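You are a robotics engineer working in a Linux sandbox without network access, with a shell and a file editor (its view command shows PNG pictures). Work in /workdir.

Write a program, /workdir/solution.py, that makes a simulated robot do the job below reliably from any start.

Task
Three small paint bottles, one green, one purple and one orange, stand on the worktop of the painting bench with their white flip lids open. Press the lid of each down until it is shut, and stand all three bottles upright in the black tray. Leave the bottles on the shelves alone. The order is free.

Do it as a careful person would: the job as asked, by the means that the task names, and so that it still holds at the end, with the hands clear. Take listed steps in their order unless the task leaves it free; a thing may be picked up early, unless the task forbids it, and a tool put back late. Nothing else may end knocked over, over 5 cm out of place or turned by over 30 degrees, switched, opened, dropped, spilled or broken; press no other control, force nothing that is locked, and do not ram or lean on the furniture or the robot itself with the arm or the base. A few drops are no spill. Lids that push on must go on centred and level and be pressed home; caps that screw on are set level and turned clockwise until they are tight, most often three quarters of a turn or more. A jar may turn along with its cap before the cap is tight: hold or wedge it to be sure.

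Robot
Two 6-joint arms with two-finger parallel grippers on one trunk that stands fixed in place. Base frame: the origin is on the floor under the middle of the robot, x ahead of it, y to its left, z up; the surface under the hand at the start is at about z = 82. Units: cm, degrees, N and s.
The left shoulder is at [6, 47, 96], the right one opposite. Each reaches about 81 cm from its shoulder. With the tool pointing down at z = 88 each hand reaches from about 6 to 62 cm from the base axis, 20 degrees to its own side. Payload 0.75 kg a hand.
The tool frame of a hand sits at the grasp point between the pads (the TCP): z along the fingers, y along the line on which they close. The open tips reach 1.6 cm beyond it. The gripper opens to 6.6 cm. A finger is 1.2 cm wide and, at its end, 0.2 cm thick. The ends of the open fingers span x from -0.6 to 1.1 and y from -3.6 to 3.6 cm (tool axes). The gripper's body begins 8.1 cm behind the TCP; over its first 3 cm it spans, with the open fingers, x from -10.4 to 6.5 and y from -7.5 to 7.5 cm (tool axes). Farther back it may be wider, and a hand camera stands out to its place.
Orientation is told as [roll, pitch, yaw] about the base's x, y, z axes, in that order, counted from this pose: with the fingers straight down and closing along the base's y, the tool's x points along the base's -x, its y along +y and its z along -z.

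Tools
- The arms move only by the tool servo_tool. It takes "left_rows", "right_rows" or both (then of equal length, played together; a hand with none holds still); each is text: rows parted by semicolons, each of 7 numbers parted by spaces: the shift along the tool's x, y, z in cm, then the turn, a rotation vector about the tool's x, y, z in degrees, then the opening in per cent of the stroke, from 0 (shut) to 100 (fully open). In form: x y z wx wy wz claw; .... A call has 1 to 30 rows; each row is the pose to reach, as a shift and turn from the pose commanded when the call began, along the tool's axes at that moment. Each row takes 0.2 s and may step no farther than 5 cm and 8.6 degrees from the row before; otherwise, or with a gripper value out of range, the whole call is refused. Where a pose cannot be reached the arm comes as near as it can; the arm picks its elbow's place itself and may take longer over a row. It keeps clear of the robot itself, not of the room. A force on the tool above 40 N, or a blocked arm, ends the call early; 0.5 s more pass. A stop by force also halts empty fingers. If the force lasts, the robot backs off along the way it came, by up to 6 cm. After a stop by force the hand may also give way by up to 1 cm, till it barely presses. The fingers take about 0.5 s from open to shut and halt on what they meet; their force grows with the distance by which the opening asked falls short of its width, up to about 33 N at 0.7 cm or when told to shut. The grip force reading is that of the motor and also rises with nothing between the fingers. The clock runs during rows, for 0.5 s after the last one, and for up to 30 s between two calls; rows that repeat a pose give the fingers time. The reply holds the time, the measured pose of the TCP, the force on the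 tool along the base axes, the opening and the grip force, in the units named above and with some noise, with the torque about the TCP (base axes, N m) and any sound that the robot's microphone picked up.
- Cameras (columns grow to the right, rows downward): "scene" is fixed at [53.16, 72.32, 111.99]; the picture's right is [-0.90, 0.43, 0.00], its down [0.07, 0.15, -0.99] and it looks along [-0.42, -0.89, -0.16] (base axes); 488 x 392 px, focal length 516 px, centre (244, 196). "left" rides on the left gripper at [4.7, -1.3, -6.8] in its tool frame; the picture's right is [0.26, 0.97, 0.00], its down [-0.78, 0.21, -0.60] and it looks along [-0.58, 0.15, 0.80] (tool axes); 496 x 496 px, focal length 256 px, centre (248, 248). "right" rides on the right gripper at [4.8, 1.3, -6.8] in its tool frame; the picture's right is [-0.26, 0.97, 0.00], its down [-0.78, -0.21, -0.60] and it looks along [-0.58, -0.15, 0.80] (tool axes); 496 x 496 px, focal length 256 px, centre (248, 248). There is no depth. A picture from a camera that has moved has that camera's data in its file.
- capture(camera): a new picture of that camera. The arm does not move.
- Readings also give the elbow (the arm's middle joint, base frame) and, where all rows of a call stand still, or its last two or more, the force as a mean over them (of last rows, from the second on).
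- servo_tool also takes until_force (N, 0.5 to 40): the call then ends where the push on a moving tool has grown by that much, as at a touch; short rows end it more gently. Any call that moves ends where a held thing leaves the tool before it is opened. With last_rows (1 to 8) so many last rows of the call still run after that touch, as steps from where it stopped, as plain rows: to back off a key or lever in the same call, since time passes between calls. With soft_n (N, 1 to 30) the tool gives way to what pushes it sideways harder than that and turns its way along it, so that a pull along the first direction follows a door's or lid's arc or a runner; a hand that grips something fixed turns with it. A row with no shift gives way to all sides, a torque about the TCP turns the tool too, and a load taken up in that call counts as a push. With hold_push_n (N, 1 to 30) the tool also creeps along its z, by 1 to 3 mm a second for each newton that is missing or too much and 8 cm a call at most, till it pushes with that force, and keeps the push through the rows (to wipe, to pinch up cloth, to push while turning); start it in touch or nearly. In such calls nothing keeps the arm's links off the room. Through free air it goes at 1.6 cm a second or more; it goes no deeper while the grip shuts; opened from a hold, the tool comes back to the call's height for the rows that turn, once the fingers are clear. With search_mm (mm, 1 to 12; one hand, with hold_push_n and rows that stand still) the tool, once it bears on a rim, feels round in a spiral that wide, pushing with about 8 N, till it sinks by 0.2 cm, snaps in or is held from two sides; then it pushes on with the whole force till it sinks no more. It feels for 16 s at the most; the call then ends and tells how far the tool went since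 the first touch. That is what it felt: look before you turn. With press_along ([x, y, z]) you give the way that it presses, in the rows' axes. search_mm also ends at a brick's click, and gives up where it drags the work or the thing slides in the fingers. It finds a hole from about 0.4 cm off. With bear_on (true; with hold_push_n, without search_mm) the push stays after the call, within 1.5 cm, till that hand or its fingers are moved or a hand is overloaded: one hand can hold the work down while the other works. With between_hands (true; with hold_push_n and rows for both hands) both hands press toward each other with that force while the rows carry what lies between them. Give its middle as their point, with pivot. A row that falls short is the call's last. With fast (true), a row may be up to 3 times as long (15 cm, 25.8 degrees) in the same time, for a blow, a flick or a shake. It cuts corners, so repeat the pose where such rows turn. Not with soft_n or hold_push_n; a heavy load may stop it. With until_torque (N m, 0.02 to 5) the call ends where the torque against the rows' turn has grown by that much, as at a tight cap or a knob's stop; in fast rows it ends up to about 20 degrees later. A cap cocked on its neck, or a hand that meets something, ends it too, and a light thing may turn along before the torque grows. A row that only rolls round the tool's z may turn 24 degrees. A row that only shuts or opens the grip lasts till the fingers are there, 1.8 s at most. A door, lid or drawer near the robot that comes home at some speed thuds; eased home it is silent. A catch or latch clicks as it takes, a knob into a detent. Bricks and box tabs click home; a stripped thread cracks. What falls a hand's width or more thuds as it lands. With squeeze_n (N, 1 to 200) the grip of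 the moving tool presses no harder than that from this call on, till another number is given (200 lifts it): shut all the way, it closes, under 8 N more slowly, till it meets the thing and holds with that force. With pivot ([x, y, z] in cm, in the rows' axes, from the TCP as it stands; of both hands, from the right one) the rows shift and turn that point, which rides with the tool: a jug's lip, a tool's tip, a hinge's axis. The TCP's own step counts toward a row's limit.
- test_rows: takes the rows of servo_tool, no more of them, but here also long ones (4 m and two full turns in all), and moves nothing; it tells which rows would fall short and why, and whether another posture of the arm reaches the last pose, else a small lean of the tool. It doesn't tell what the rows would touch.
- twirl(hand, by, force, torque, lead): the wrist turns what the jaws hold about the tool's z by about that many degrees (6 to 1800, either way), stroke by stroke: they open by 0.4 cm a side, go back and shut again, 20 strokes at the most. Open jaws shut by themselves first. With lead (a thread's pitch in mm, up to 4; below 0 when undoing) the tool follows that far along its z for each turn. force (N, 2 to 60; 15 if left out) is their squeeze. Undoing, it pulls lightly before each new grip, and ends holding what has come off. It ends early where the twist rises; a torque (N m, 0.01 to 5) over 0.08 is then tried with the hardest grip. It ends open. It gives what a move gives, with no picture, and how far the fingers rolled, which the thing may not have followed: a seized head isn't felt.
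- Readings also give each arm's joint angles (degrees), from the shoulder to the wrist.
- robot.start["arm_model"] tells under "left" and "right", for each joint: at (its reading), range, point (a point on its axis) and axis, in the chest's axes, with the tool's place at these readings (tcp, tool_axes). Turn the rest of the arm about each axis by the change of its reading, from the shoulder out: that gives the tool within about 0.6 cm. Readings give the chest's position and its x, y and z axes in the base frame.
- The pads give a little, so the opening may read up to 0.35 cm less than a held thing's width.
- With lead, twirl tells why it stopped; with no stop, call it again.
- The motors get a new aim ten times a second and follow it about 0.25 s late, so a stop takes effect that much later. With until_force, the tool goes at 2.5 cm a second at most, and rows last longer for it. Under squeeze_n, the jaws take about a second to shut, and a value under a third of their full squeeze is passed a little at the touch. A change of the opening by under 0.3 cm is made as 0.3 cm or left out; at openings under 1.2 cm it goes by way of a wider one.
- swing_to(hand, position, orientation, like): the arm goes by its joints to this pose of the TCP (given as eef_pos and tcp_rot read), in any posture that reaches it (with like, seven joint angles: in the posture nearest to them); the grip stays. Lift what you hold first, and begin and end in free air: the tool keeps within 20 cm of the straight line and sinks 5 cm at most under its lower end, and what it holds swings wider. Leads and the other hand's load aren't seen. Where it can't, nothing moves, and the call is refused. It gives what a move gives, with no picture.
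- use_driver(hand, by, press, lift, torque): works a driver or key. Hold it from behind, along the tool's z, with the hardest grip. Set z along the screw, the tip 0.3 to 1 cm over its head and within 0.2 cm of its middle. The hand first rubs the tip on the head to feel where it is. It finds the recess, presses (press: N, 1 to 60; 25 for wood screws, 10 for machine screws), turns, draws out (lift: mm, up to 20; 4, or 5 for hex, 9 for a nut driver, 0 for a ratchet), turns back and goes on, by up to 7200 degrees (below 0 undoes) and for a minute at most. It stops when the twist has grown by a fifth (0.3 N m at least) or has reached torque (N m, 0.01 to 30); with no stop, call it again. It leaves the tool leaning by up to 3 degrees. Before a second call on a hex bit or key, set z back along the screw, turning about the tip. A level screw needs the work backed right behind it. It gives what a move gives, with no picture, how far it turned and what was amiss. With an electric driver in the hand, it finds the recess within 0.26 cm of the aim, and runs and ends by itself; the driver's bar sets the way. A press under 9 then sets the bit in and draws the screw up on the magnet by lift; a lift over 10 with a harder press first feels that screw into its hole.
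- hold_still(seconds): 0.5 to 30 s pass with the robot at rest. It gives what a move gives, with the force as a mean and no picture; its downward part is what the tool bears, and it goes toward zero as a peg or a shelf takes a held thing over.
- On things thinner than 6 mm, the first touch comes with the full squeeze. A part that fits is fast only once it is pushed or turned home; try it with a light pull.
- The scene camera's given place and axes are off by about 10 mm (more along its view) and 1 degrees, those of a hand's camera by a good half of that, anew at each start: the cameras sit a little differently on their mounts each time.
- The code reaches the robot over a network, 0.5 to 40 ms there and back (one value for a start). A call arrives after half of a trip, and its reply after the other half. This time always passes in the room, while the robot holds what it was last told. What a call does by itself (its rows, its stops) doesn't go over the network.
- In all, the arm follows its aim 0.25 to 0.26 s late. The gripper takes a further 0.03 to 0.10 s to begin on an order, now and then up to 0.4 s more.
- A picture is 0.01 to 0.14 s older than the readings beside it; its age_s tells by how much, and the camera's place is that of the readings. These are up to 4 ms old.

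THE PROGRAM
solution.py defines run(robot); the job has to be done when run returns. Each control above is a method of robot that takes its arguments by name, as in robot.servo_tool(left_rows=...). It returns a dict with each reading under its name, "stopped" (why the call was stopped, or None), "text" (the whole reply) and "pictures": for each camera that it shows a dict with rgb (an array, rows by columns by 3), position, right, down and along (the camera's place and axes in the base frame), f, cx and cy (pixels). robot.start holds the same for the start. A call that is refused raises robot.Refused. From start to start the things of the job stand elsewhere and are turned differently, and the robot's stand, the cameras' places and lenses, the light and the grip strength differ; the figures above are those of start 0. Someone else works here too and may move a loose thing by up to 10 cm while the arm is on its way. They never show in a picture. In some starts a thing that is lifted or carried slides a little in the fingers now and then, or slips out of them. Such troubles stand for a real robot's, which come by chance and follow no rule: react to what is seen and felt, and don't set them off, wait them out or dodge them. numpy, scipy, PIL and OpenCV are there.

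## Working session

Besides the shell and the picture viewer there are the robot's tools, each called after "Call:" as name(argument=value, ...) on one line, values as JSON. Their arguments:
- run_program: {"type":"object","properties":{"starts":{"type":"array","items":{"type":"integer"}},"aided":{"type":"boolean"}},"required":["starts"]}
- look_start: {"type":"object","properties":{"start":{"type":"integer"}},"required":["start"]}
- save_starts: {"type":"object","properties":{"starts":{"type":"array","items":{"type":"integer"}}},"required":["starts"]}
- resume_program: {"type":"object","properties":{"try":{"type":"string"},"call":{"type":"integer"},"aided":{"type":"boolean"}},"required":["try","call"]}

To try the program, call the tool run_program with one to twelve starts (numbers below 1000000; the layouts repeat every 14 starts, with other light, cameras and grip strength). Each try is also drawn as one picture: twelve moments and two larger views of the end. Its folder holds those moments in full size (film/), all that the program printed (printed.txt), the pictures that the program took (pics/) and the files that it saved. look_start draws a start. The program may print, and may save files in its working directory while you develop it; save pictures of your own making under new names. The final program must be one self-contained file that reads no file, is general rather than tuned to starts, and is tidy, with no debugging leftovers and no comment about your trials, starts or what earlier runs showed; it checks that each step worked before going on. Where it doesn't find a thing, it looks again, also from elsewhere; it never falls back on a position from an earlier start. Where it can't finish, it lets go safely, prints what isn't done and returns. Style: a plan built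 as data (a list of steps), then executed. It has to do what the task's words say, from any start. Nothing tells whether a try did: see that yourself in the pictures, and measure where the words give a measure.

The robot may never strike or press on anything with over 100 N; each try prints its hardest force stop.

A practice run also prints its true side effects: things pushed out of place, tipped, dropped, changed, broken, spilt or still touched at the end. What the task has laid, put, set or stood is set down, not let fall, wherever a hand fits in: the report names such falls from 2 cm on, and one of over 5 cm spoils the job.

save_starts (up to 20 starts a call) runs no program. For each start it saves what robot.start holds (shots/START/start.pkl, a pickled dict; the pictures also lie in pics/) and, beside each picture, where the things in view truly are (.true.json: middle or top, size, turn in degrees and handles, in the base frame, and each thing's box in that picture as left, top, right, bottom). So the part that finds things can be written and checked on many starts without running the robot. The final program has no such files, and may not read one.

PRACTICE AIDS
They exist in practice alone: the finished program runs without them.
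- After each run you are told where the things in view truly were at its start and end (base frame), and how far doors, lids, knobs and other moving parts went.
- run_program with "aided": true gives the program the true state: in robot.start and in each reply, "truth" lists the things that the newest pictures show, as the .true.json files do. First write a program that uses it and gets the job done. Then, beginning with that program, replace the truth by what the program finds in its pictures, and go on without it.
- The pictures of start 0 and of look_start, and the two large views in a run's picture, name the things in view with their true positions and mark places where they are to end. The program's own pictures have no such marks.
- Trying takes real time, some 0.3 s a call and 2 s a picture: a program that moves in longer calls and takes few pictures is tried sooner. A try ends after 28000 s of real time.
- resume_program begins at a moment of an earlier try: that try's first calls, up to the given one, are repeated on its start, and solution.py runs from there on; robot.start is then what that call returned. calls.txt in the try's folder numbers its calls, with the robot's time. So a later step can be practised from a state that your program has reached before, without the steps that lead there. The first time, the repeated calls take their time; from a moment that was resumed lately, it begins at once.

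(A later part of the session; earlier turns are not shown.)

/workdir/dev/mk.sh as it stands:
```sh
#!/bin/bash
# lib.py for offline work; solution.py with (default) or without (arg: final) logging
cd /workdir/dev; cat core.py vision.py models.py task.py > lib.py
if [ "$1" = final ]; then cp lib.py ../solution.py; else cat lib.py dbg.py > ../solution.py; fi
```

```bash
cd /workdir/dev; sed -n 1,440p task.py
```

```text
# ---------------------------------------------------------------- the hands

TRAVEL_HEIGHT = 96.5            # a travelling hand stays above this, clear of all that stands on the bench
HAND_BOXES = np.array([[[-10.4, -7.5, -30.0], [6.5, 7.5, -8.1]], [[2.7, -3.3, -8.1], [6.7, 3.3, -5.8]]])
HAND_CORNERS = np.vstack([grid(box[:, 0], np.linspace(*box[:, 1], 3), box[1:, 2]) for box in HAND_BOXES])


def box_distance(points, boxes):
    outside = np.maximum(boxes[:, None, 0] - points, points - boxes[:, None, 1]).clip(min=0)
    return np.linalg.norm(outside, axis=2).min()


def apart(a, b):
    """The distance between places, seen from above."""
    return np.linalg.norm((a - b)[..., :2], axis=-1)


class Hand(Arm):
    """An arm with its camera."""

    def __init__(self, robot, side):
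        super().__init__(robot, side)
        shot = robot.start["pictures"][side]
        self.camera = self.rot.T @ (np.array(shot["position"]) - self.p)
        self.sight = self.rot.T @ unit(np.array(shot["along"]) - 0.5 * np.array(shot["down"]))
        self.correction = np.zeros(6)
        self.rest = np.array([30.0, 45.0 * np.sign(self.kin.shoulder[1]), 110.0])

    def shot(self):
        return self.robot.capture(camera=self.side)["pictures"][self.side]

    def picture(self):
        return Picture(self.shot(), self.correction).without(finger_parts(self.p, self.rot, self.width, back=7.5))

    def calibrate(self, pictures):
        """Find how the camera sits from where the open fingers show. Returns whether they were found."""
        picture = pictures[-1]
        picture.tone = np.max([other.tone for other in pictures], axis=0)
        dark = ramp(picture.tone[:, :, 0], math.log(125), math.log(100))
        fingers = finger_parts(self.p, self.rot, self.width)
        picture.clear[:] = 0
        for finger in fingers:
            cv2.circle(picture.clear, np.int32(picture.project(finger[0])), 120, 1.0, -1)

        def shape(x):
            return [picture.position + ((finger - picture.position) @ picture.axes.T - x[:3]) @ turn(x[3:]).T @ picture.axes
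                    for finger in fingers]

        fits = [fit_outline(picture, shape, [0.5, 0.5, 1.2, 0.5, 0.5, 0.5], [dark, dark], (30, 20, 12, 6, 4, 3, 3), start)
                for start in grid([-0.4, 0.4], [-0.3, 0.6], np.arange(-2.0, 2.1), [0], [0], [0])]
        correction, found = max(fits, key=lambda fit: fit[1][:, 1].sum())
        support = (found[:, 1] / (found[:, 0] + 1)).min()
        if support > 0.5:
            self.correction = correction
        return support > 0.85

    def reaches(self, p, rot, margin=3.0):
        return self.kin.margin(self.kin.solve(p, rot)) > margin

    def bearing(self, p):
        return angle_of(p - self.kin.shoulder)

    def distance(self, p):
        return apart(p, self.kin.shoulder)

    def raised(self, p, rot):
        """The pose lifted to travel height, and drawn in as far as that takes."""
        lowest = p[2] + min((HAND_CORNERS @ rot[2]).min(), TIP * rot[2, 2] - 3.6 * abs(rot[2, 1]))
        p = p + UP * max(0.0, TRAVEL_HEIGHT - lowest)
        for back in np.arange(0.0, 10.0, 0.5):
            if self.reaches(p - back * heading(self.bearing(p)), rot, 0.5):
                return p - back * heading(self.bearing(p)), rot
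        return p, rot

    def travel(self, p, rot, **options):
        """Go to a pose over the tops of everything."""
        first, last = self.raised(self.p, self.rot), self.raised(p, rot)
        a, b = self.kin.solve(*first, self.q), self.kin.solve(*last)
        if self.kin.margin(a) < 0 or self.kin.margin(b) < 0:
            raise Trouble("a pose is out of the %s arm's reach" % self.side)
        count = 1 + int(max(np.linalg.norm(last[0] - first[0]) / 3.0, np.abs(b - a).max() / 7.0))
        poses = [self.raised(*self.kin.pose(q)) for q in np.linspace(a, b, count + 1)]
        poses += [(point, rot) for point in np.linspace(last[0], p, 2 + int(np.linalg.norm(last[0] - p) / 1.5))[1:]]
        self.expect(self.follow(poses, **options))

    def go(self, p, rot=None, **options):
        self.expect(self.move(p, rot, **options))

    def expect(self, stopped):
        if stopped:
            raise Trouble("the %s arm was %s" % (self.side, stopped))

    def back_out(self, distance):
        """Draw the fingers straight back, as far of the way as the arm can."""
        for way in np.arange(distance, 0.0, -1.0):
            if self.reaches(self.p - way * self.rot[:, 2], self.rot, 0.5):
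                return self.go(self.p - way * self.rot[:, 2], step=1.2)

    def park(self):
        if np.linalg.norm(self.p - self.rest) > 3:
            self.travel(self.rest, tool_axes(0), opening=FULL_OPENING)

    def view(self, target, distance, slant, swing=0.0):
        """Put the camera where the target shows above the fingers, seen at a slant from the vertical."""
        for elbow, share, more in grid([52.0, 0.0], [1.0, 0.5, 0.0], np.arange(0, 45, 5)):
            rot = tool_axes(self.bearing(target) + share * swing, 10.0 - slant - more)
            p, _ = self.raised(target - rot @ (distance * self.sight + self.camera), rot)
            if self.reaches(p, rot) and self.kin.solve(p, rot)[2] > elbow:
                return self.travel(p, rot, opening=FULL_OPENING)
        raise Trouble("the %s camera cannot be brought to bear" % self.side)


# ---------------------------------------------------------------- what is known of the bench

SURVEY = [(38, 22), (38, -24), (36, 0), (49, 22), (49, -26), (38, 42), (38, -44), (50, 0), (52, 42), (52, -44),
          (27, 20), (27, -20), (27, 0)]
GROUND = grid(np.arange(10.0, 76.0), np.arange(-70.0, 71.0), [TABLE]).reshape(66, 141, 3)
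LID_ANGLES = (0.0, 15.0, 30.0, 45.0, 60.0, 80.0, LID_OPEN, 125.0, 148.0)
LID_SHUT = 10.0


class Bench:
    """The bottles, the tray and the free room, as the hands' cameras have seen them."""

    def __init__(self, hands):
        self.hands = hands
        self.bottles, self.tray = {}, None
        self.shut = set()
        self.doubts = dict.fromkeys(("tray",) + COLOURS, math.inf)
        self.swings = {colour: itertools.cycle((0, 45, -45)) for colour in COLOURS}
        self.bare = np.zeros(GROUND.shape[:2], np.float32)
        self.free = np.zeros_like(self.bare)

    def take(self, hand):
        """Make room for a hand by parking the other."""
        for other in self.hands:
            if other is not hand:
                other.park()
        return hand

    def nearest_hand(self, p):
        return min(self.hands, key=lambda hand: hand.distance(p))

    def others(self, colour):
        return [bottle for name, bottle in self.bottles.items() if name != colour]

    def in_tray(self, bottle):
        return bottle.stands() and self.tray.holds(bottle.top, -BODY_RADIUS)

    def gaps(self, colour, spots):
        """How far some spots are from the nearest other bottle's axis."""
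        spheres = np.vstack([np.full(3, 1000.0)] + [other.spheres() for other in self.others(colour)])
        return apart(spots[..., None, :], spheres).min(axis=-1)

    def floor(self, p):
        """The spot on the worktop or in the tray under a point."""
        return np.array([*p[:2], TABLE + Tray.FLOOR * self.tray.holds(p)])

    def free_room(self, points):
        """How far the worktop is bare around some points (rows by columns by 3)."""
        return sample(self.free, (points - GROUND[0, 0])[..., 1::-1])

    def look(self, hand):
        """Take a picture, and add what it shows of bare worktop to the map of free room."""
        picture = hand.picture()
        near = np.linalg.norm(GROUND - picture.position, axis=2) < 55
        self.bare = np.maximum(self.bare, near * sample(picture.wood * picture.clear, picture.project(GROUND)))
        for bottle in self.bottles.values():
            self.bare[apart(GROUND[:, :, None], bottle.spheres()).min(axis=2) < 3.5] = 1
        known = self.bare if self.tray is None else np.maximum(self.bare, self.tray.holds(GROUND, 2.0))
        self.free = cv2.distanceTransform(np.uint8(cv2.blur(known, (3, 3)) > 0.45), cv2.DIST_L2, 5)
        return picture

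    def record(self, picture, bottle):
        self.bottles[bottle.colour] = bottle.levelled()
        self.doubts[bottle.colour] = picture.doubt(bottle.top)
        return self.bottles[bottle.colour]

    def record_tray(self, picture, tray):
        self.tray = tray.levelled()
        self.doubts["tray"] = picture.doubt(tray.middle)

    def is_news(self, name, picture, old, new):
        """Whether a thing is seen better than before, or too far from its old place for an error of sight."""
        doubt = picture.doubt(new)
        return doubt < self.doubts[name] or apart(new, old) > doubt + self.doubts[name]

    def note(self, picture, wanted=()):
        """Search a picture for the tray and the bottles. Returns the names of what it shows."""
        seen = set()
        for colour in COLOURS:
            old = self.bottles.get(colour)
            lids = [old.lid if old else LID_OPEN]
            if colour in wanted and colour not in self.shut:
                lids += [lid for lid in (LID_OPEN, 45.0, 0.0) if abs(lid - lids[0]) > 15]
            poses = (False, True) if old and (colour in wanted or not old.stands()) else (False,)
            fits = [fit for fit in (find_bottle(picture, colour, lids, lying) for lying in poses) if fit]
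            new = max(fits, key=lambda fit: fit.edges).bottle if fits else None
            if new and np.linalg.norm(new.top - picture.position) < 45:
                seen.add(colour)
                if not old or new.stands() != old.stands() or self.is_news(colour, picture, old.top, new.top):
                    self.record(picture, new)
        tray = find_tray(picture)
        if tray:
            seen.add("tray")
            if not self.tray or self.is_news("tray", picture, self.tray.middle, tray.middle):
                self.record_tray(picture, tray)
        return seen

    def search(self, names):
        """Look over the bench, first where these things last were. Returns those that were not found."""
        missing = set(names)
        last = {colour: bottle.waist() for colour, bottle in self.bottles.items()}
        if self.tray:
            last["tray"] = self.tray.middle
        spots = [last[name][:2] for name in sorted(missing & set(last))] + SURVEY
        spots = [np.array([x, y, TABLE + 4]) for x, y in spots]
        while missing and spots:
            if missing <= set(last):
                spots.sort(key=lambda spot: min(apart(spot, last[name]) for name in missing))
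            spot = spots.pop(0)
            hand = self.take(self.nearest_hand(spot))
            hand.view(spot, 34.0, 35.0)
            missing -= self.note(self.look(hand), missing)
        return missing

    def track(self, picture, colour, reach, afresh=False):
        """Find a bottle again near where it was; None if it is not there. 'afresh', its lid may stand anyhow."""
        old = self.bottles[colour]
        distance = np.linalg.norm(old.top - picture.position)
        view = picture.without([part for other in self.others(colour) for part in other.parts()
                                if np.linalg.norm(other.top - picture.position) < distance])
        slant = 3.5 if old.stands() else 8.0
        guesses, sigma = [old], [1, 1, 0.8, slant, slant, 3, 0.1 if colour in self.shut else 3]
        if afresh and colour not in self.shut:
            guesses += [Bottle(colour, old.top, old.axes @ turn([0, 0, angle]), lid)
                        for lid in LID_ANGLES for angle in (range(0, 360, 12) if lid else [0])]
            sigma[5:] = 12, 8
        new, areas, edges, support = best_fit(view, guesses, reach, sigma, lambda bottle: bottle.lid_change(old) / 10)
        paints = paint_areas(view, new)
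        convincing = support > 0.48 and edges > 0 and max(areas, 0) + edges > 6.5 + 1.8 * apart(new.top, old.top)
        same = max(paints.values()) < 2 * paints[colour] + 1 and self.gaps(colour, new.top) > 2.0
        return self.record(picture, new) if convincing and same and new.stands() == old.stands() else None

    def inspect(self, colour):
        """Look closely at a bottle, searching for it if need be."""
        for _ in range(4):
            waist = self.bottles[colour].waist()
            hand = self.take(self.nearest_hand(waist))
            hand.view(waist + 1.5 * UP, 17.0 if self.bottles[colour].stands() else 22.0, 28.0, next(self.swings[colour]))
            picture = self.look(hand)
            seen = self.note(picture)
            bottle = self.track(picture, colour, 3.0, afresh=True)
            if bottle and apart(bottle.waist(), waist) < 5:
                return bottle
            if colour not in seen:
                self.doubts[colour] = math.inf
                if self.search([colour]):
                    break
        raise Trouble("the %s bottle could not be made out" % colour)

    def inspect_tray(self, colour):
        """Look closely at the tray and the bottles in it, from the side on which a bottle waits."""
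        for swing in (0, 40, -40):
            middle = self.tray.middle
            hand = self.take(self.nearest_hand(0.65 * middle + 0.35 * self.bottles[colour].top))
            hand.view(middle + 2 * UP, 29.0, 25.0, swing)
            picture = self.look(hand)
            self.doubts["tray"] = math.inf
            if "tray" not in self.note(picture):
                if self.search(["tray"]):
                    raise Trouble("the tray was not found")
            elif apart(self.tray.middle, middle) < 5:
                self.track_in_tray(picture, colour)
                return

    def track_in_tray(self, picture, colour):
        """Sight the other bottles in the tray. Returns whether one of them is seen just where it was."""
        pairs = [(old, self.track(picture, old.colour, 2.5)) for old in self.others(colour) if self.in_tray(old)]
        return any(new and apart(new.top, old.top) < 1.2 for old, new in pairs)


# ---------------------------------------------------------------- planning the hands' poses

LID_PRESSABLE, LID_FOLDED = 58.0, 42.0
LID_SURPRISE = 20.0             # a lid seen this far from where it was expected calls for a new plan
LONGEST_STROKE = 33.0           # over a wider turn the hand strays from its reading enough to lift the bottle
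PINCH_OPENING, GRASP_OPENING = 4.8, 5.2
CARRY_LIFT = 4.3                # of a carried bottle over the worktop: just over the tray's rim


class OutOfReach(Trouble):
    """No hand can do a step with the bottle where it is."""


def pinch_pose(bottle, flip, lean, roll):
    """Fingers on both sides of the lid; the hand leans toward the hinge and rolls in the lid's plane."""
    normal = bottle.axes @ turn([0, bottle.lid, 0]) @ UP
    rot = turn(roll * normal) @ bottle.axes @ turn([0, lean, 0]) @ turn([0, 0, flip]) @ TOOL_DOWN
    return bottle.on_lid([0, 0, 0.4]) - 1.0 * rot[:, 2], rot


def folded_pose(bottle, p, rot, angle):
    hinge, swing = bottle.point(HINGE), turn(-angle * bottle.axes[:, 1])
    return hinge + swing @ (p - hinge), swing @ rot


def press_pose(bottle, rot, lid):
    """The shut fingers' tip on the lid's top, near its front."""
    normal = bottle.axes @ turn([0, lid, 0]) @ UP
    tip = bottle.on_lid([-0.55, 0, 0.8], lid) + normal * (np.abs(normal @ rot) @ [0.5, 0.15, 0])
    return tip - TIP * rot[:, 2], rot


def grasp_pose(bottle, rot):
    """Fingers on both sides of the waist; a lying bottle is taken square, with the tips clear of the worktop."""
    if bottle.stands():
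        return bottle.waist(), rot
    across = unit(np.cross(bottle.axes[:, 2], UP))
    rot = turn(righting(rot[:, 1], across * np.sign(across @ rot[:, 1]))) @ rot
    return bottle.waist() - 0.8 * rot[:, 2], rot


class Planner:
    """Chooses, for each thing to be done, the hand and the pose with the most room."""

    def __init__(self, bench):
        self.bench, self.hands = bench, bench.hands
        self.shunned = []           # poses in which something went wrong

    def cost(self, hand, poses, colour, opening, slack=0.0, carried=False):
        """How awkward the worst of some poses at a bottle is; infinite if one is out of reach or touches something."""
        half = opening / 2
        boxes = np.vstack([HAND_BOXES, [[[-1.2, -half - 0.8, -2.0], [1.5, half + 0.8, TIP]],
                                        [[-2.4, -half - 2.0, -8.1], [3.2, half + 2.0, -2.0]]]])
        worst, q = 0.0, None
        for p, rot in poses:
            q = hand.kin.solve(p, rot, q)
            margin = hand.kin.margin(q)
            if margin < 4 - 6 * slack:
                return math.inf
            corners = p + HAND_CORNERS @ rot.T
            gap = min([(corners[:, 2] - TABLE - 1.0 - Tray.HEIGHT * self.bench.tray.holds(corners, 2.0)).min()]
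                      + [box_distance((bottle.spheres() - p) @ rot, HAND_BOXES if name == colour else boxes) - BODY_RADIUS
                         for name, bottle in self.bench.bottles.items() if not (carried and name == colour)])
            if gap < 0.7 - slack:
                return math.inf
            clutter = ramp(self.bench.free_room(corners[None])[0], 3.0, 0.0) * ramp(corners[:, 0], 25.0, 30.0)
            low = ramp(corners[:, 2], 95.0, 88.0) * (8 + 120 * clutter)
            stretch = ramp(q[2], 62.0, 30.0)        # a straight elbow turns its friction into a large force reading
            again = sum(ramp(np.trace(rot.T @ old_rot), 2.7, 2.95) for old, old_rot in self.shunned if apart(p, old) < 5)
            worst = max(worst, 15 * ramp(margin, 14.0, 4.0) + 50 * stretch + 25 * ramp(gap, 2.0, 0.5)
                        + low.max() + 25 * again)
        return worst

    def cheapest(self, options, colour, opening, carried=False):
        """Of options (bias, hand, poses, choice), the least sum of bias and cost, with its hand and choice."""
        best = (math.inf, None, None)
        for bias, hand, poses, choice in sorted(options, key=lambda option: option[0]):
            if bias >= best[0]:
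                break
            total = bias + self.cost(hand, poses, colour, opening, carried=carried)
            if total < best[0]:
                best = total, hand, choice
        return best

    def choose(self, options, colour, opening):
        _, hand, choice = self.cheapest(options, colour, opening)
        if hand is None:
            raise OutOfReach("no hand can get at the %s bottle" % colour)
        return hand, choice

    def fold(self, bottle):
        """The hand, its pinch and the angle of the stroke that swing the lid forward."""
        def poses(p, rot, stroke):
            yield p - 5.5 * rot[:, 2], rot
            for angle in np.linspace(0, stroke, 4):
                last, last_rot = folded_pose(bottle, p, rot, angle)
                yield last, last_rot
            yield last - 5.5 * last_rot[:, 2], last_rot

        needed, options = bottle.lid - LID_FOLDED, []
        needed /= math.ceil(needed / LONGEST_STROKE)
        for pinch in grid([0, 180], np.arange(-30, 51, 5), [0, -15, 15, -30, 30]):
            p, rot = pinch_pose(bottle, *pinch)
            for hand, stroke in itertools.product(self.hands, {needed, min(needed, 20.0)}):
                bias = abs(pinch[1] - stroke / 2) / 2 + abs(pinch[2]) + pinch[0] / 60 + 2 * (needed - stroke)
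                options.append((bias + hand.distance(p) / 2, hand, poses(p, rot, stroke), (pinch, stroke)))
        return self.choose(options, bottle.colour, PINCH_OPENING)

    def press(self, bottle):
        """The hand and its turn for pressing the lid; its camera is to see the lid from the side."""
        options = []
        for hand, (lean, swing) in itertools.product(self.hands, grid(np.arange(0, 51, 10), np.arange(-180, 180, 15))):
            rot = tool_axes(hand.bearing(bottle.top) + swing, -lean)
            first, last = press_pose(bottle, rot, bottle.lid)[0], press_pose(bottle, rot, 0.0)[0]
            bias = lean + abs(swing) / 15 + 12 * abs(rot[:, 1] @ bottle.axes[:, 1]) + hand.distance(bottle.top) / 2
            options.append((bias, hand, [(first - 6 * rot[:, 2], rot), (first, rot), (last - 2 * UP, rot)], rot))
        return self.choose(options, bottle.colour, 0.0)

    @staticmethod
    def visit(p, rot):
        """The poses by which a hand comes to a bottle and lifts it, or sets it down and leaves it."""
        return [(p - 8 * rot[:, 2], rot), (p - 4 * rot[:, 2], rot), (p - 0.5 * UP, rot), (p + (CARRY_LIFT + 0.3) * UP, rot)]

    def ways_up(self, bottle, hands, leans):
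        """Options for taking a lying bottle and swinging it upright where it is."""
        swing, along = righting(bottle.axes[:, 2], UP), turn([0, 0, angle_of(bottle.axes[:, 2])])
        for hand, (flip, lean) in itertools.product(hands, grid([0, 180], leans)):
            p, rot = grasp_pose(bottle, along @ turn([0, lean, 0]) @ turn([0, 0, flip]) @ TOOL_DOWN)
            end = np.array([*p[:2], TABLE + BOTTLE_HEIGHT - GRASP_DEPTH + 0.4])
            arc = [(p + share * (end - p) + CARRY_LIFT * UP, turn(share * swing) @ rot) for share in np.linspace(0, 1, 5)]
            yield hand.distance(p) / 2, hand, self.visit(p, rot) + arc + self.visit(end, arc[-1][1]), rot

    def stand_up(self, bottle):
        """The hand and its turn at the grasp for standing a bottle up."""
        return self.choose(self.ways_up(bottle, self.hands, np.arange(20, 46, 3)), bottle.colour, GRASP_OPENING)

    def tray_spots(self, hand, colour):
        """Free spots in the tray with their biases: room is kept for bottles still to come, near to their hands."""
        def crowding(gaps):
            return 30 * ramp(gaps, 8.0, 5.2) + 60 * ramp(gaps, 5.4, 4.6) + 1000 * (gaps < 4.6)

        tray, others = self.bench.tray, self.bench.others(colour)
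        local = np.vstack([grid(np.linspace(-6.6, 6.6, 7), [-2.8, 0, 2.8], [Tray.FLOOR]),
                           grid([-7.7, 7.7], [-3.7, 3.7], [Tray.FLOOR])])
        spots, waiting = tray.point(local), [other for other in others if not tray.holds(other.top)]
        own = np.abs(local[:, 1]) + 30 * (tray.inset(spots) < 4)
        own += sum(crowding(apart(spots[:, None], other.spheres()).min(axis=1)) for other in others)
        ways = grid(*[np.arange(len(spots))] * (1 + len(waiting))).T
        totals = own[ways].sum(axis=0) + sum(crowding(apart(spots[a], spots[b])) for a, b in itertools.combinations(ways, 2))
        for other, way in zip(waiting, ways[1:]):
            distances = self.bench.nearest_hand(other.top).distance(spots[way])
            totals += 0.5 * distances + 4 * np.maximum(distances - 54, 0)
        biases = totals.reshape(len(spots), -1).min(axis=1)
        return [(bias - biases.min(), spot) for bias, spot, first in zip(biases, spots, own) if first < 1000]

    def bench_spots(self, hand, colour):
```

```bash
cd /workdir/dev; sed -n 441,900p task.py
```

```text
        """Roomy spots on the worktop, as near to the tray as that allows."""
        tray, spots = self.bench.tray, grid(np.arange(28.0, 45.0, 4), np.arange(-48.0, 49.0, 4), [TABLE])
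        room = np.minimum(self.bench.free_room(spots[None])[0], self.bench.gaps(colour, spots) - 3)
        biases = apart(spots, tray.middle) + np.abs(spots[:, 0] - 36) + 60 * ramp(room, 10.0, 5.0) + 30 * tray.holds(spots, 9.0)
        return [(biases[k], spots[k]) for k in np.argsort(biases) if room[k] > 5 and not tray.holds(spots[k], 6.0)][:12]

    def drop(self, hand, bottle, rot, spots):
        """The cheapest of some spots for a bottle that is taken with this turn: the cost, the spot and the turn there.

        A lying bottle is laid across the arm's bearing, so that it can be stood up next.
        """
        options, foot = [], np.array([*bottle.waist()[:2], bottle.lowest()])
        front = angle_of(-rot[:, 0] if bottle.stands() else bottle.axes[:, 2])
        swings = np.arange(-120, 121, 15) if bottle.stands() else (-95, -70, 70, 95)
        for (bias, spot), swing in itertools.product(spots(hand, bottle.colour), swings):
            yaw = turn([0, 0, hand.bearing(spot) + swing - front])
            there = bottle.moved(yaw, foot, spot)
            if not bottle.stands():
                bias += self.cheapest(self.ways_up(there, [hand], [32]), bottle.colour, GRASP_OPENING, carried=True)[0]
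            options.append((bias + abs(swing) / 10, hand, self.visit(*grasp_pose(there, yaw @ rot)), (spot, yaw @ rot)))
        total, _, choice = self.cheapest(options, bottle.colour, GRASP_OPENING, carried=True)
        return total, choice

    def nudge(self, load, wanted):
        """A roomy spot in the tray, near a wanted one and a short way from the held bottle; None if there is none."""
        hand, colour, steps = load.hand, load.pose.colour, np.arange(-3.0, 3.1, 0.25)
        spots = grid(steps, steps, [0]) + [*load.bottle().waist()[:2], wanted[2]]
        crowding = ramp(self.bench.tray.inset(spots), 4.2, 2.8) ** 2 + ramp(self.bench.gaps(colour, spots), 5.6, 4.0) ** 2
        for k in np.argsort(apart(spots, wanted) + 8 * crowding):
            poses = self.visit(*load.hand_pose(spots[k], hand.rot))
            if crowding[k] < 1 and self.cost(hand, poses, colour, GRASP_OPENING, slack=0.6, carried=True) < math.inf:
                return spots[k]
        return None

    def carry(self, bottle, spots):
        """The hand and its turn at the grasp with which a bottle can go to one of some spots."""
        best, along = (math.inf,), angle_of(bottle.axes[:, 2])
        for lean, hand in itertools.product(range(10, 41, 5) if bottle.stands() else (0, 15, -15, 30), self.hands):
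            if abs(lean) >= best[0]:
                continue
            bearing, options = hand.bearing(bottle.top), []
            for yaw in bearing + np.arange(-120, 121, 15) if bottle.stands() else (along, along + 180):
                p, rot = grasp_pose(bottle, tool_axes(yaw, -lean))
                options.append((abs(lean) + abs(wrap(yaw - bearing)) / 10, hand, self.visit(p, rot), rot))
            total, _, rot = self.cheapest(options, bottle.colour, GRASP_OPENING)
            if total < best[0]:
                total += self.drop(hand, bottle, rot, spots)[0]
                if total < best[0]:
                    best = total, hand, rot
        if best[0] == math.inf:
            raise OutOfReach("no hand can carry the %s bottle there" % bottle.colour)
        return best[1:]

    def route(self, load, spot, rot):
        """The stages, each a list of places and turns, that take a held bottle over a spot, low and round other things."""
        hand, colour, start = load.hand, load.pose.colour, load.bottle().waist()
        vias = np.vstack([(start + spot) / 2, grid(np.arange(22.0, 60.0, 2), np.arange(-56.0, 57.0, 2), [TABLE])])
        shares = np.linspace(0, 1, 16)[:, None]
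        ways = np.concatenate([start + shares * (vias - start)[:, None], vias[:, None] + shares * (spot - vias)[:, None]], axis=1)
        ways[:, :, 2] = TABLE + CARRY_LIFT
        toll = 1 + 4 * ramp(self.bench.free_room(ways), 9.0, 1.0) ** 2
        gaps = self.bench.gaps(colour, ways) - (0 if load.bottle().stands() else 4)
        toll += 8 * ramp(gaps, 6.5, 4.5) + 200 * ramp(gaps, 4.8, 3.8)
        lengths = np.linalg.norm(np.diff(ways, axis=1), axis=2)
        swing = turn_of(rot @ hand.rot.T)
        swings = [swing] if np.linalg.norm(swing) < 90 else [swing, swing - 360 * unit(swing)]
        eased = (1 - np.cos(np.linspace(0, math.pi, 15)[1:])) / 2
        for k, swing in itertools.product(np.argsort((lengths * toll[:, 1:]).sum(axis=1))[:150], swings):
            along = np.append(0, np.cumsum(lengths[k] + 1e-6))
            count = 1 + int(max(along[-1] / 14, np.linalg.norm(swing) / 50))
            stages = [[(np.array([np.interp(share * along[-1], along, way) for way in ways[k].T]),
                        turn(share * swing) @ hand.rot) for share in (stage + eased) / count] for stage in range(count)]
            poses = (load.hand_pose(*step) for stage in stages for step in stage)
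            if self.cost(hand, poses, colour, 2 * BODY_RADIUS, slack=0.5, carried=True) < math.inf:
                return stages
        raise Trouble("there is no way to carry the %s bottle" % colour)


# ---------------------------------------------------------------- the job

FAILURES, ROUNDS = 10, 24       # a bottle is given up after so many failed steps, the job after so many plans


class Job:
    """The steps of the work, and the handling they are made of."""

    def __init__(self, robot):
        self.hands = [Hand(robot, "left"), Hand(robot, "right")]
        self.bench = Bench(self.hands)
        self.planner = Planner(self.bench)
        self.load = None
        self.done = set()
        self.presses = dict.fromkeys(COLOURS, 0)
        self.failures = dict.fromkeys(COLOURS, 0)

    # ------------------------------------------------------------ handling

    def sight(self, hand, colour, reach, afresh=False):
        bottle = self.bench.track(self.bench.look(hand), colour, reach, afresh)
        if bottle is None:
            self.bench.doubts[colour] = math.inf
            raise Trouble("the %s bottle is not where it was" % colour)
        return bottle

    def approach(self, hand, colour, p, rot, gap, opening):
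        """Go to a gap's distance from a pose, and look at the bottle from there."""
        self.bench.take(hand).travel(p - gap * rot[:, 2], rot, opening=opening)
        return self.sight(hand, colour, 3.0, afresh=True)

    def close_in(self, hand, bottle, pose_for, gaps):
        """Go on to a pose at a bottle, along the fingers, looking again after each move aside and at each gap."""
        for gap, next_gap in zip(gaps, gaps[1:] + (0.0,)):
            for _ in range(2):
                p, rot = pose_for(bottle)
                if np.linalg.norm(np.cross(p - hand.p, rot[:, 2])) < 0.7:
                    break
                hand.go(p - gap * rot[:, 2], rot, step=1.2)
                bottle = self.sight(hand, bottle.colour, 1.5)
            p, rot = pose_for(bottle)
            if self.planner.cost(hand, [(p, rot)], bottle.colour, hand.opening, slack=0.6) == math.inf:
                raise Trouble("there is no room for the hand at the %s bottle" % bottle.colour)
            hand.go(p - next_gap * rot[:, 2], rot, step=1.0, within=0.15)
            if next_gap:
                bottle = self.sight(hand, bottle.colour, 1.5)
        return bottle

    def fold(self, bottle):
        """Swing the lid forward between the fingers: pushed from behind, it would tip the bottle over.

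        As the hand turns it strays from its reading; a look from each end of the stroke shows by how much.
        """
        hand, (pinch, stroke) = self.planner.fold(bottle)
        colour, first = bottle.colour, pinch_pose(bottle, *pinch)
        from_end = self.approach(hand, colour, *folded_pose(bottle, *first, stroke), 5.5, PINCH_OPENING)
        if from_end.lid_change(bottle) > LID_SURPRISE:
            return
        bottle = self.approach(hand, colour, *pinch_pose(from_end, *pinch), 5.5, PINCH_OPENING)
        if bottle.lid_change(from_end) > LID_SURPRISE:
            return
        stray = np.clip(from_end.top - bottle.top, -1.0, 1.0)
        bottle = self.close_in(hand, bottle, lambda seen: pinch_pose(seen, *pinch), (5.5, 2.0))
        hand.grip(0.0, squeeze_n=22)
        if not 1.8 < hand.width < 3.0:
            raise Trouble("the %s bottle's lid was missed" % colour)
        poses = []
        for share in np.linspace(0, 1, 10)[1:]:
            p, rot = folded_pose(bottle, hand.p, hand.rot, share * stroke)
            poses.append((p + share * stray - (0.1 + 0.4 * share) * UP, rot))       # the push keeps the bottle on its foot
        hand.expect(hand.follow(poses, free=False))
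        bottle.lid -= stroke
        hand.release(PINCH_OPENING)
        hand.back_out(5.0)

    def press(self, bottle):
        """Press the lid down along its arc with the shut fingers until it clicks."""
        hand, rot = self.planner.press(bottle)
        colour, clicks = bottle.colour, hand.clicks

        def above(seen):
            return press_pose(seen, rot, seen.lid)[0] + 0.8 * UP

        bottle = self.approach(hand, colour, above(bottle), rot, 3.5, FULL_OPENING)
        if bottle.lid > LID_PRESSABLE + 3:
            return
        hand.go(above(bottle) - 2.0 * rot[:, 2], rot, opening=0.0, step=0.7, rest=4)
        hand.go(above(bottle), rot, step=0.7, within=0.15)
        poses = [press_pose(bottle, rot, lid) for lid in np.linspace(bottle.lid, 0.0, 2 + int(abs(bottle.lid) / 5))]
        home = poses[-1][0]
        for depth in (0.3, 0.7, 1.1, 1.5, 1.9):
            hand.expect(hand.follow(poses + [(home - depth * UP, rot)], free=False))
            poses = []
            if hand.clicks > clicks or hand.p[2] - (home[2] - depth) > 1.2:
                break
        self.presses[colour] += 1
        bottle.lid = 0.0
        hand.go(hand.p + 3.0 * UP, step=0.8)

    def pick(self, hand, bottle, rot):
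        """Take a bottle by its waist and lift it."""
        colour = bottle.colour
        bottle = self.approach(hand, colour, *grasp_pose(bottle, rot), 8.0, GRASP_OPENING)
        bottle = self.close_in(hand, bottle, lambda seen: grasp_pose(seen, rot), (8.0, 4.0))
        hand.grip(0.0, squeeze_n=20)
        if not BODY_GRIP < hand.width < 3.6:
            raise Trouble("the %s bottle was missed" % colour)
        self.load = Load(hand, bottle, hand.picture())
        hand.go(hand.p + CARRY_LIFT * UP, step=1.0)
        self.check_load()

    def can_rest(self):
        """Whether the held bottle is over the spot it came from or over bare worktop."""
        bench, waist = self.bench, self.load.bottle().waist()
        room = min(bench.free_room(waist[None, None]).item(), bench.gaps(self.load.pose.colour, waist) - 2)
        return apart(waist, self.load.origin) < 2 or (room > 5 and not bench.tray.holds(waist, 4.0))

    def check_load(self):
        """See how the bottle sits in the fingers: one that has slid is better taken anew. Returns the picture."""
        load, colour = self.load, self.load.pose.colour
        picture = load.hand.picture()
        if not load.is_held() or load.follow(picture) < 0.45:
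            raise Trouble("the %s bottle has slipped out" % colour)
        if load.has_slid() and self.can_rest() and self.failures[colour] < FAILURES // 2:
            raise Trouble("the %s bottle has slid in the fingers" % colour)
        return picture

    def righted(self, rot):
        """The turn of the hand, nearest to this one, that has the held bottle upright, or level if it rather lies."""
        axis = rot @ self.load.pose.axes[:, 2]
        return turn(righting(axis, UP if axis[2] > 0.55 else heading(angle_of(axis)))) @ rot

    def bring(self, spot, rot, check):
        """Take the held bottle over a spot, with a check after each stage. Returns what the last check gave."""
        load, hand = self.load, self.load.hand
        for stage in self.planner.route(load, spot, rot):
            hand.expect(hand.follow([load.hand_pose(*step) for step in stage]))
            result = check()
        return result

    def set_down(self, spot):
        """Right the held bottle, lower it until the hand no longer follows its command, and let go."""
        load, hand = self.load, self.load.hand
        p, rot = load.hand_pose(spot, self.righted(hand.rot))
        if apart(p, hand.p) > 1.0:
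            hand.go(load.hand_pose(spot + (CARRY_LIFT - Tray.FLOOR) * UP, rot)[0], rot, step=0.8)
        hand.go(p + 1.0 * UP, rot, step=0.8, within=0.3)
        for depth in np.arange(0.5, 3.1, 0.5):
            hand.go(p - depth * UP, rot, step=0.3, free=False)
            if hand.p[2] - (p[2] - depth) > 0.35:
                break
        self.let_go()

    def let_go(self):
        load, hand = self.load, self.load.hand
        self.bench.bottles[load.pose.colour] = load.bottle().levelled()
        self.bench.doubts[load.pose.colour] = math.inf
        self.load = None
        hand.release(GRASP_OPENING)
        hand.back_out(8.0)

    def sight_spot(self, picture, spot):
        """Sight the tray and the bottles in it from over a spot. Returns that spot, corrected, or None if it is no good."""
        bench, colour = self.bench, self.load.pose.colour
        local = (spot - bench.tray.middle) @ bench.tray.axes
        picture = picture.without(self.load.bottle().parts(), border=14)
        unmoved = bench.track_in_tray(picture, colour)
        view = picture.without([part for other in bench.others(colour) for part in other.parts()], border=14)
        tray = fit_tray(view, bench.tray, 0.1)
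        if tray:
            bench.record_tray(view, tray)
        elif not unmoved and self.failures[colour] < 2:         # after that, the dark floor at the spot has to do
            raise Trouble("the tray is not where it was")
        spot = self.planner.nudge(self.load, bench.tray.point(local))
        if spot is not None:
            pixels = view.project(spot + rings((2.4, 0), (1.8, 0), (1.0, 0))[None])
            clear = sample(view.clear, pixels)
            if (clear * (1 - sample(view.dark, pixels))).sum() > 0.15 * clear.sum() + 1:
                raise Trouble("the spot in the tray is not free")
        return spot

    def carry(self, bottle, spots):
        """Take a bottle to the best of some spots."""
        hand, grasp = self.planner.carry(bottle, spots)
        self.pick(hand, bottle, grasp)
        for _ in range(3):
            _, choice = self.planner.drop(hand, bottle, grasp, spots)
            if choice is None:
                break
            spot, rot = choice
            picture = self.bring(spot, self.righted(rot), self.check_load)
            if self.bench.tray.holds(spot):
                spot = self.sight_spot(picture, spot)
            if spot is not None:
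                return self.set_down(spot)
        raise Trouble("no spot for the %s bottle can be reached" % bottle.colour)

    def stand_up(self, bottle):
        """Swing a lying bottle upright and set it on its foot."""
        hand, rot = self.planner.stand_up(bottle)
        self.pick(hand, bottle, rot)
        spot = self.bench.floor(self.load.origin)
        swing = righting(self.load.bottle().axes[:, 2], UP)
        hand.expect(hand.follow([self.load.hand_pose(spot + 2.5 * UP, turn(share * swing) @ hand.rot)
                                 for share in np.linspace(0, 1, 24)[1:]]))
        if hand.width < BODY_GRIP:          # the light falls on it anew now, so the width tells more than a picture
            self.check_load()
        self.set_down(spot)

    def put_back(self):
        """Set the held bottle down where it is, where it was taken, or else on a roomy spot of the worktop."""
        load, hand = self.load, self.load.hand
        spots = [spot for _, spot in self.planner.bench_spots(hand, load.pose.colour)]
        spots = [self.bench.floor(load.bottle().waist() if self.can_rest() else load.origin), self.bench.floor(load.origin),
                 *sorted(spots, key=lambda spot: apart(spot, hand.p))[:3]]
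        for spot in spots:
            if not self.load or not load.is_held():
                break
            try:
                if apart(load.bottle().waist(), spot) > 2:
                    self.bring(spot, turn([0, 0, hand.bearing(spot) - hand.bearing(hand.p)]) @ hand.rot, lambda: None)
                if load.is_held():
                    load.follow(hand.picture())
                    self.set_down(spot)
            except Trouble as trouble:
                print("put_back: %s" % trouble)
        if self.load and load.is_held():
            hand.move(hand.p - (load.bottle().lowest() - self.bench.floor(hand.p)[2]) * UP, step=0.4, free=False)
        if self.load:
            self.let_go()

    def recover(self):
        """Set down what is held, and draw the hands back."""
        self.planner.shunned += [(hand.p, hand.rot) for hand in self.hands]
        if self.load:
            self.put_back()
        for hand in self.hands:
            if hand.p[2] < TRAVEL_HEIGHT:
                hand.grip(max(hand.opening, PINCH_OPENING))
                hand.back_out(6.0)

    # ------------------------------------------------------------ the steps

    def calibrate_cameras(self):
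        self.clear_hands()
        for hand in self.hands:
            pictures = []
            for yaw, pitch in ((0, 0), (-35, -12), (25, 10), (-60, 5)):
                hand.travel(hand.rest, tool_axes(yaw * np.sign(hand.rest[1]), pitch), opening=FULL_OPENING)
                pictures.append(Picture(hand.shot()))
                if len(pictures) > 1 and hand.calibrate(pictures):
                    break

    def find_things(self):
        missing = self.bench.search(name for name in ["tray"] + self.colours_in_play() if self.bench.doubts[name] == math.inf)
        if "tray" in missing:
            raise Trouble("the tray was not found")
        for colour in missing:
            self.failures[colour] += FAILURES // 2

    def set_aside_for(self, action, colour, *arguments):
        """Do something with a bottle; where no hand can, first move it to a roomier spot."""
        try:
            action(self.bench.bottles[colour], *arguments)
        except OutOfReach:
            self.carry(self.bench.bottles[colour], self.planner.bench_spots)
            action(self.bench.inspect(colour), *arguments)

    def make_ready(self, colour):
        """Look at the bottle, and stand it up if it has fallen over."""
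        if not self.bench.inspect(colour).stands():
            self.set_aside_for(self.stand_up, colour)
            if not self.bench.inspect(colour).stands():
                raise Trouble("the %s bottle does not stand" % colour)

    def shut_lid(self, colour):
        tries = itertools.count()
        while colour not in self.bench.shut:
            if next(tries) == 10:
                raise Trouble("the %s bottle's lid is not shut" % colour)
            clicks, presses = sum(hand.clicks for hand in self.hands), self.presses[colour]
            self.set_aside_for(self.fold if self.bench.bottles[colour].lid > LID_PRESSABLE else self.press, colour)
            if sum(hand.clicks for hand in self.hands) > clicks:
                self.bench.shut.add(colour)
                self.bench.bottles[colour].lid = 0.0
            elif self.presses[colour] > presses:
                bottle = self.bench.inspect(colour)
                if not bottle.stands():
                    raise Trouble("the %s bottle has fallen over" % colour)
                if bottle.lid < LID_SHUT and presses:
                    self.bench.shut.add(colour)

    def put_in_tray(self, colour):
        if not self.bench.in_tray(self.bench.bottles[colour]):
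            self.bench.inspect_tray(colour)
            self.set_aside_for(self.carry, colour, self.planner.tray_spots)
        self.confirm(colour)

    def confirm(self, colour):
        self.done.discard(colour)
        if not self.bench.in_tray(self.bench.inspect(colour)):
            raise Trouble("the %s bottle does not stand in the tray" % colour)
        self.done.add(colour)

    def clear_hands(self):
        for hand in self.hands:
            hand.park()

    # ------------------------------------------------------------ the plan

    def colours_in_play(self):
        return [colour for colour in COLOURS if self.failures[colour] < FAILURES]

    def plan(self):
        """The steps still to be done; the bottle nearest to the tray goes first and clears the way for the next."""
        bench = self.bench
        colours = [colour for colour in self.colours_in_play() if colour in bench.bottles]
        colours.sort(key=lambda colour: (self.failures[colour] // 2, apart(bench.bottles[colour].top, bench.tray.middle)))
        steps = [(step, colour) for colour in colours if colour not in self.done
                 for step in (self.make_ready, self.shut_lid, self.put_in_tray)]
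        return steps + [(self.confirm, colour) for colour in colours]


def run(robot):
    job = Job(robot)

    def execute(steps):
        """Carry out steps until one fails. Returns whether all worked."""
        for step, *colour in steps:
            try:
                step(*colour)
            except Exception as trouble:        # whatever went wrong, the hands are made safe and the plan is made anew
                print("%s: %s" % (step.__name__, trouble))
                if colour:
                    job.failures[colour[0]] += 1
                if step != job.recover:
                    execute([(job.recover,)])
                return False
        return True

    execute([(job.calibrate_cameras,)])
    for _ in range(ROUNDS):
        if execute([(job.find_things,)]) and execute(job.plan()) and job.done >= set(job.colours_in_play()):
            break
    execute([(job.clear_hands,)])
    for colour in COLOURS:
        if colour not in job.bench.shut:
            print("Not done: the %s bottle's lid is not shut." % colour)
        if colour not in job.done:
            print("Not done: the %s bottle does not stand in the tray." % colour)
```

```bash
cd /workdir/dev; ./mk.sh; wc -l ../solution.py
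```

```text
1677 ../solution.py
```

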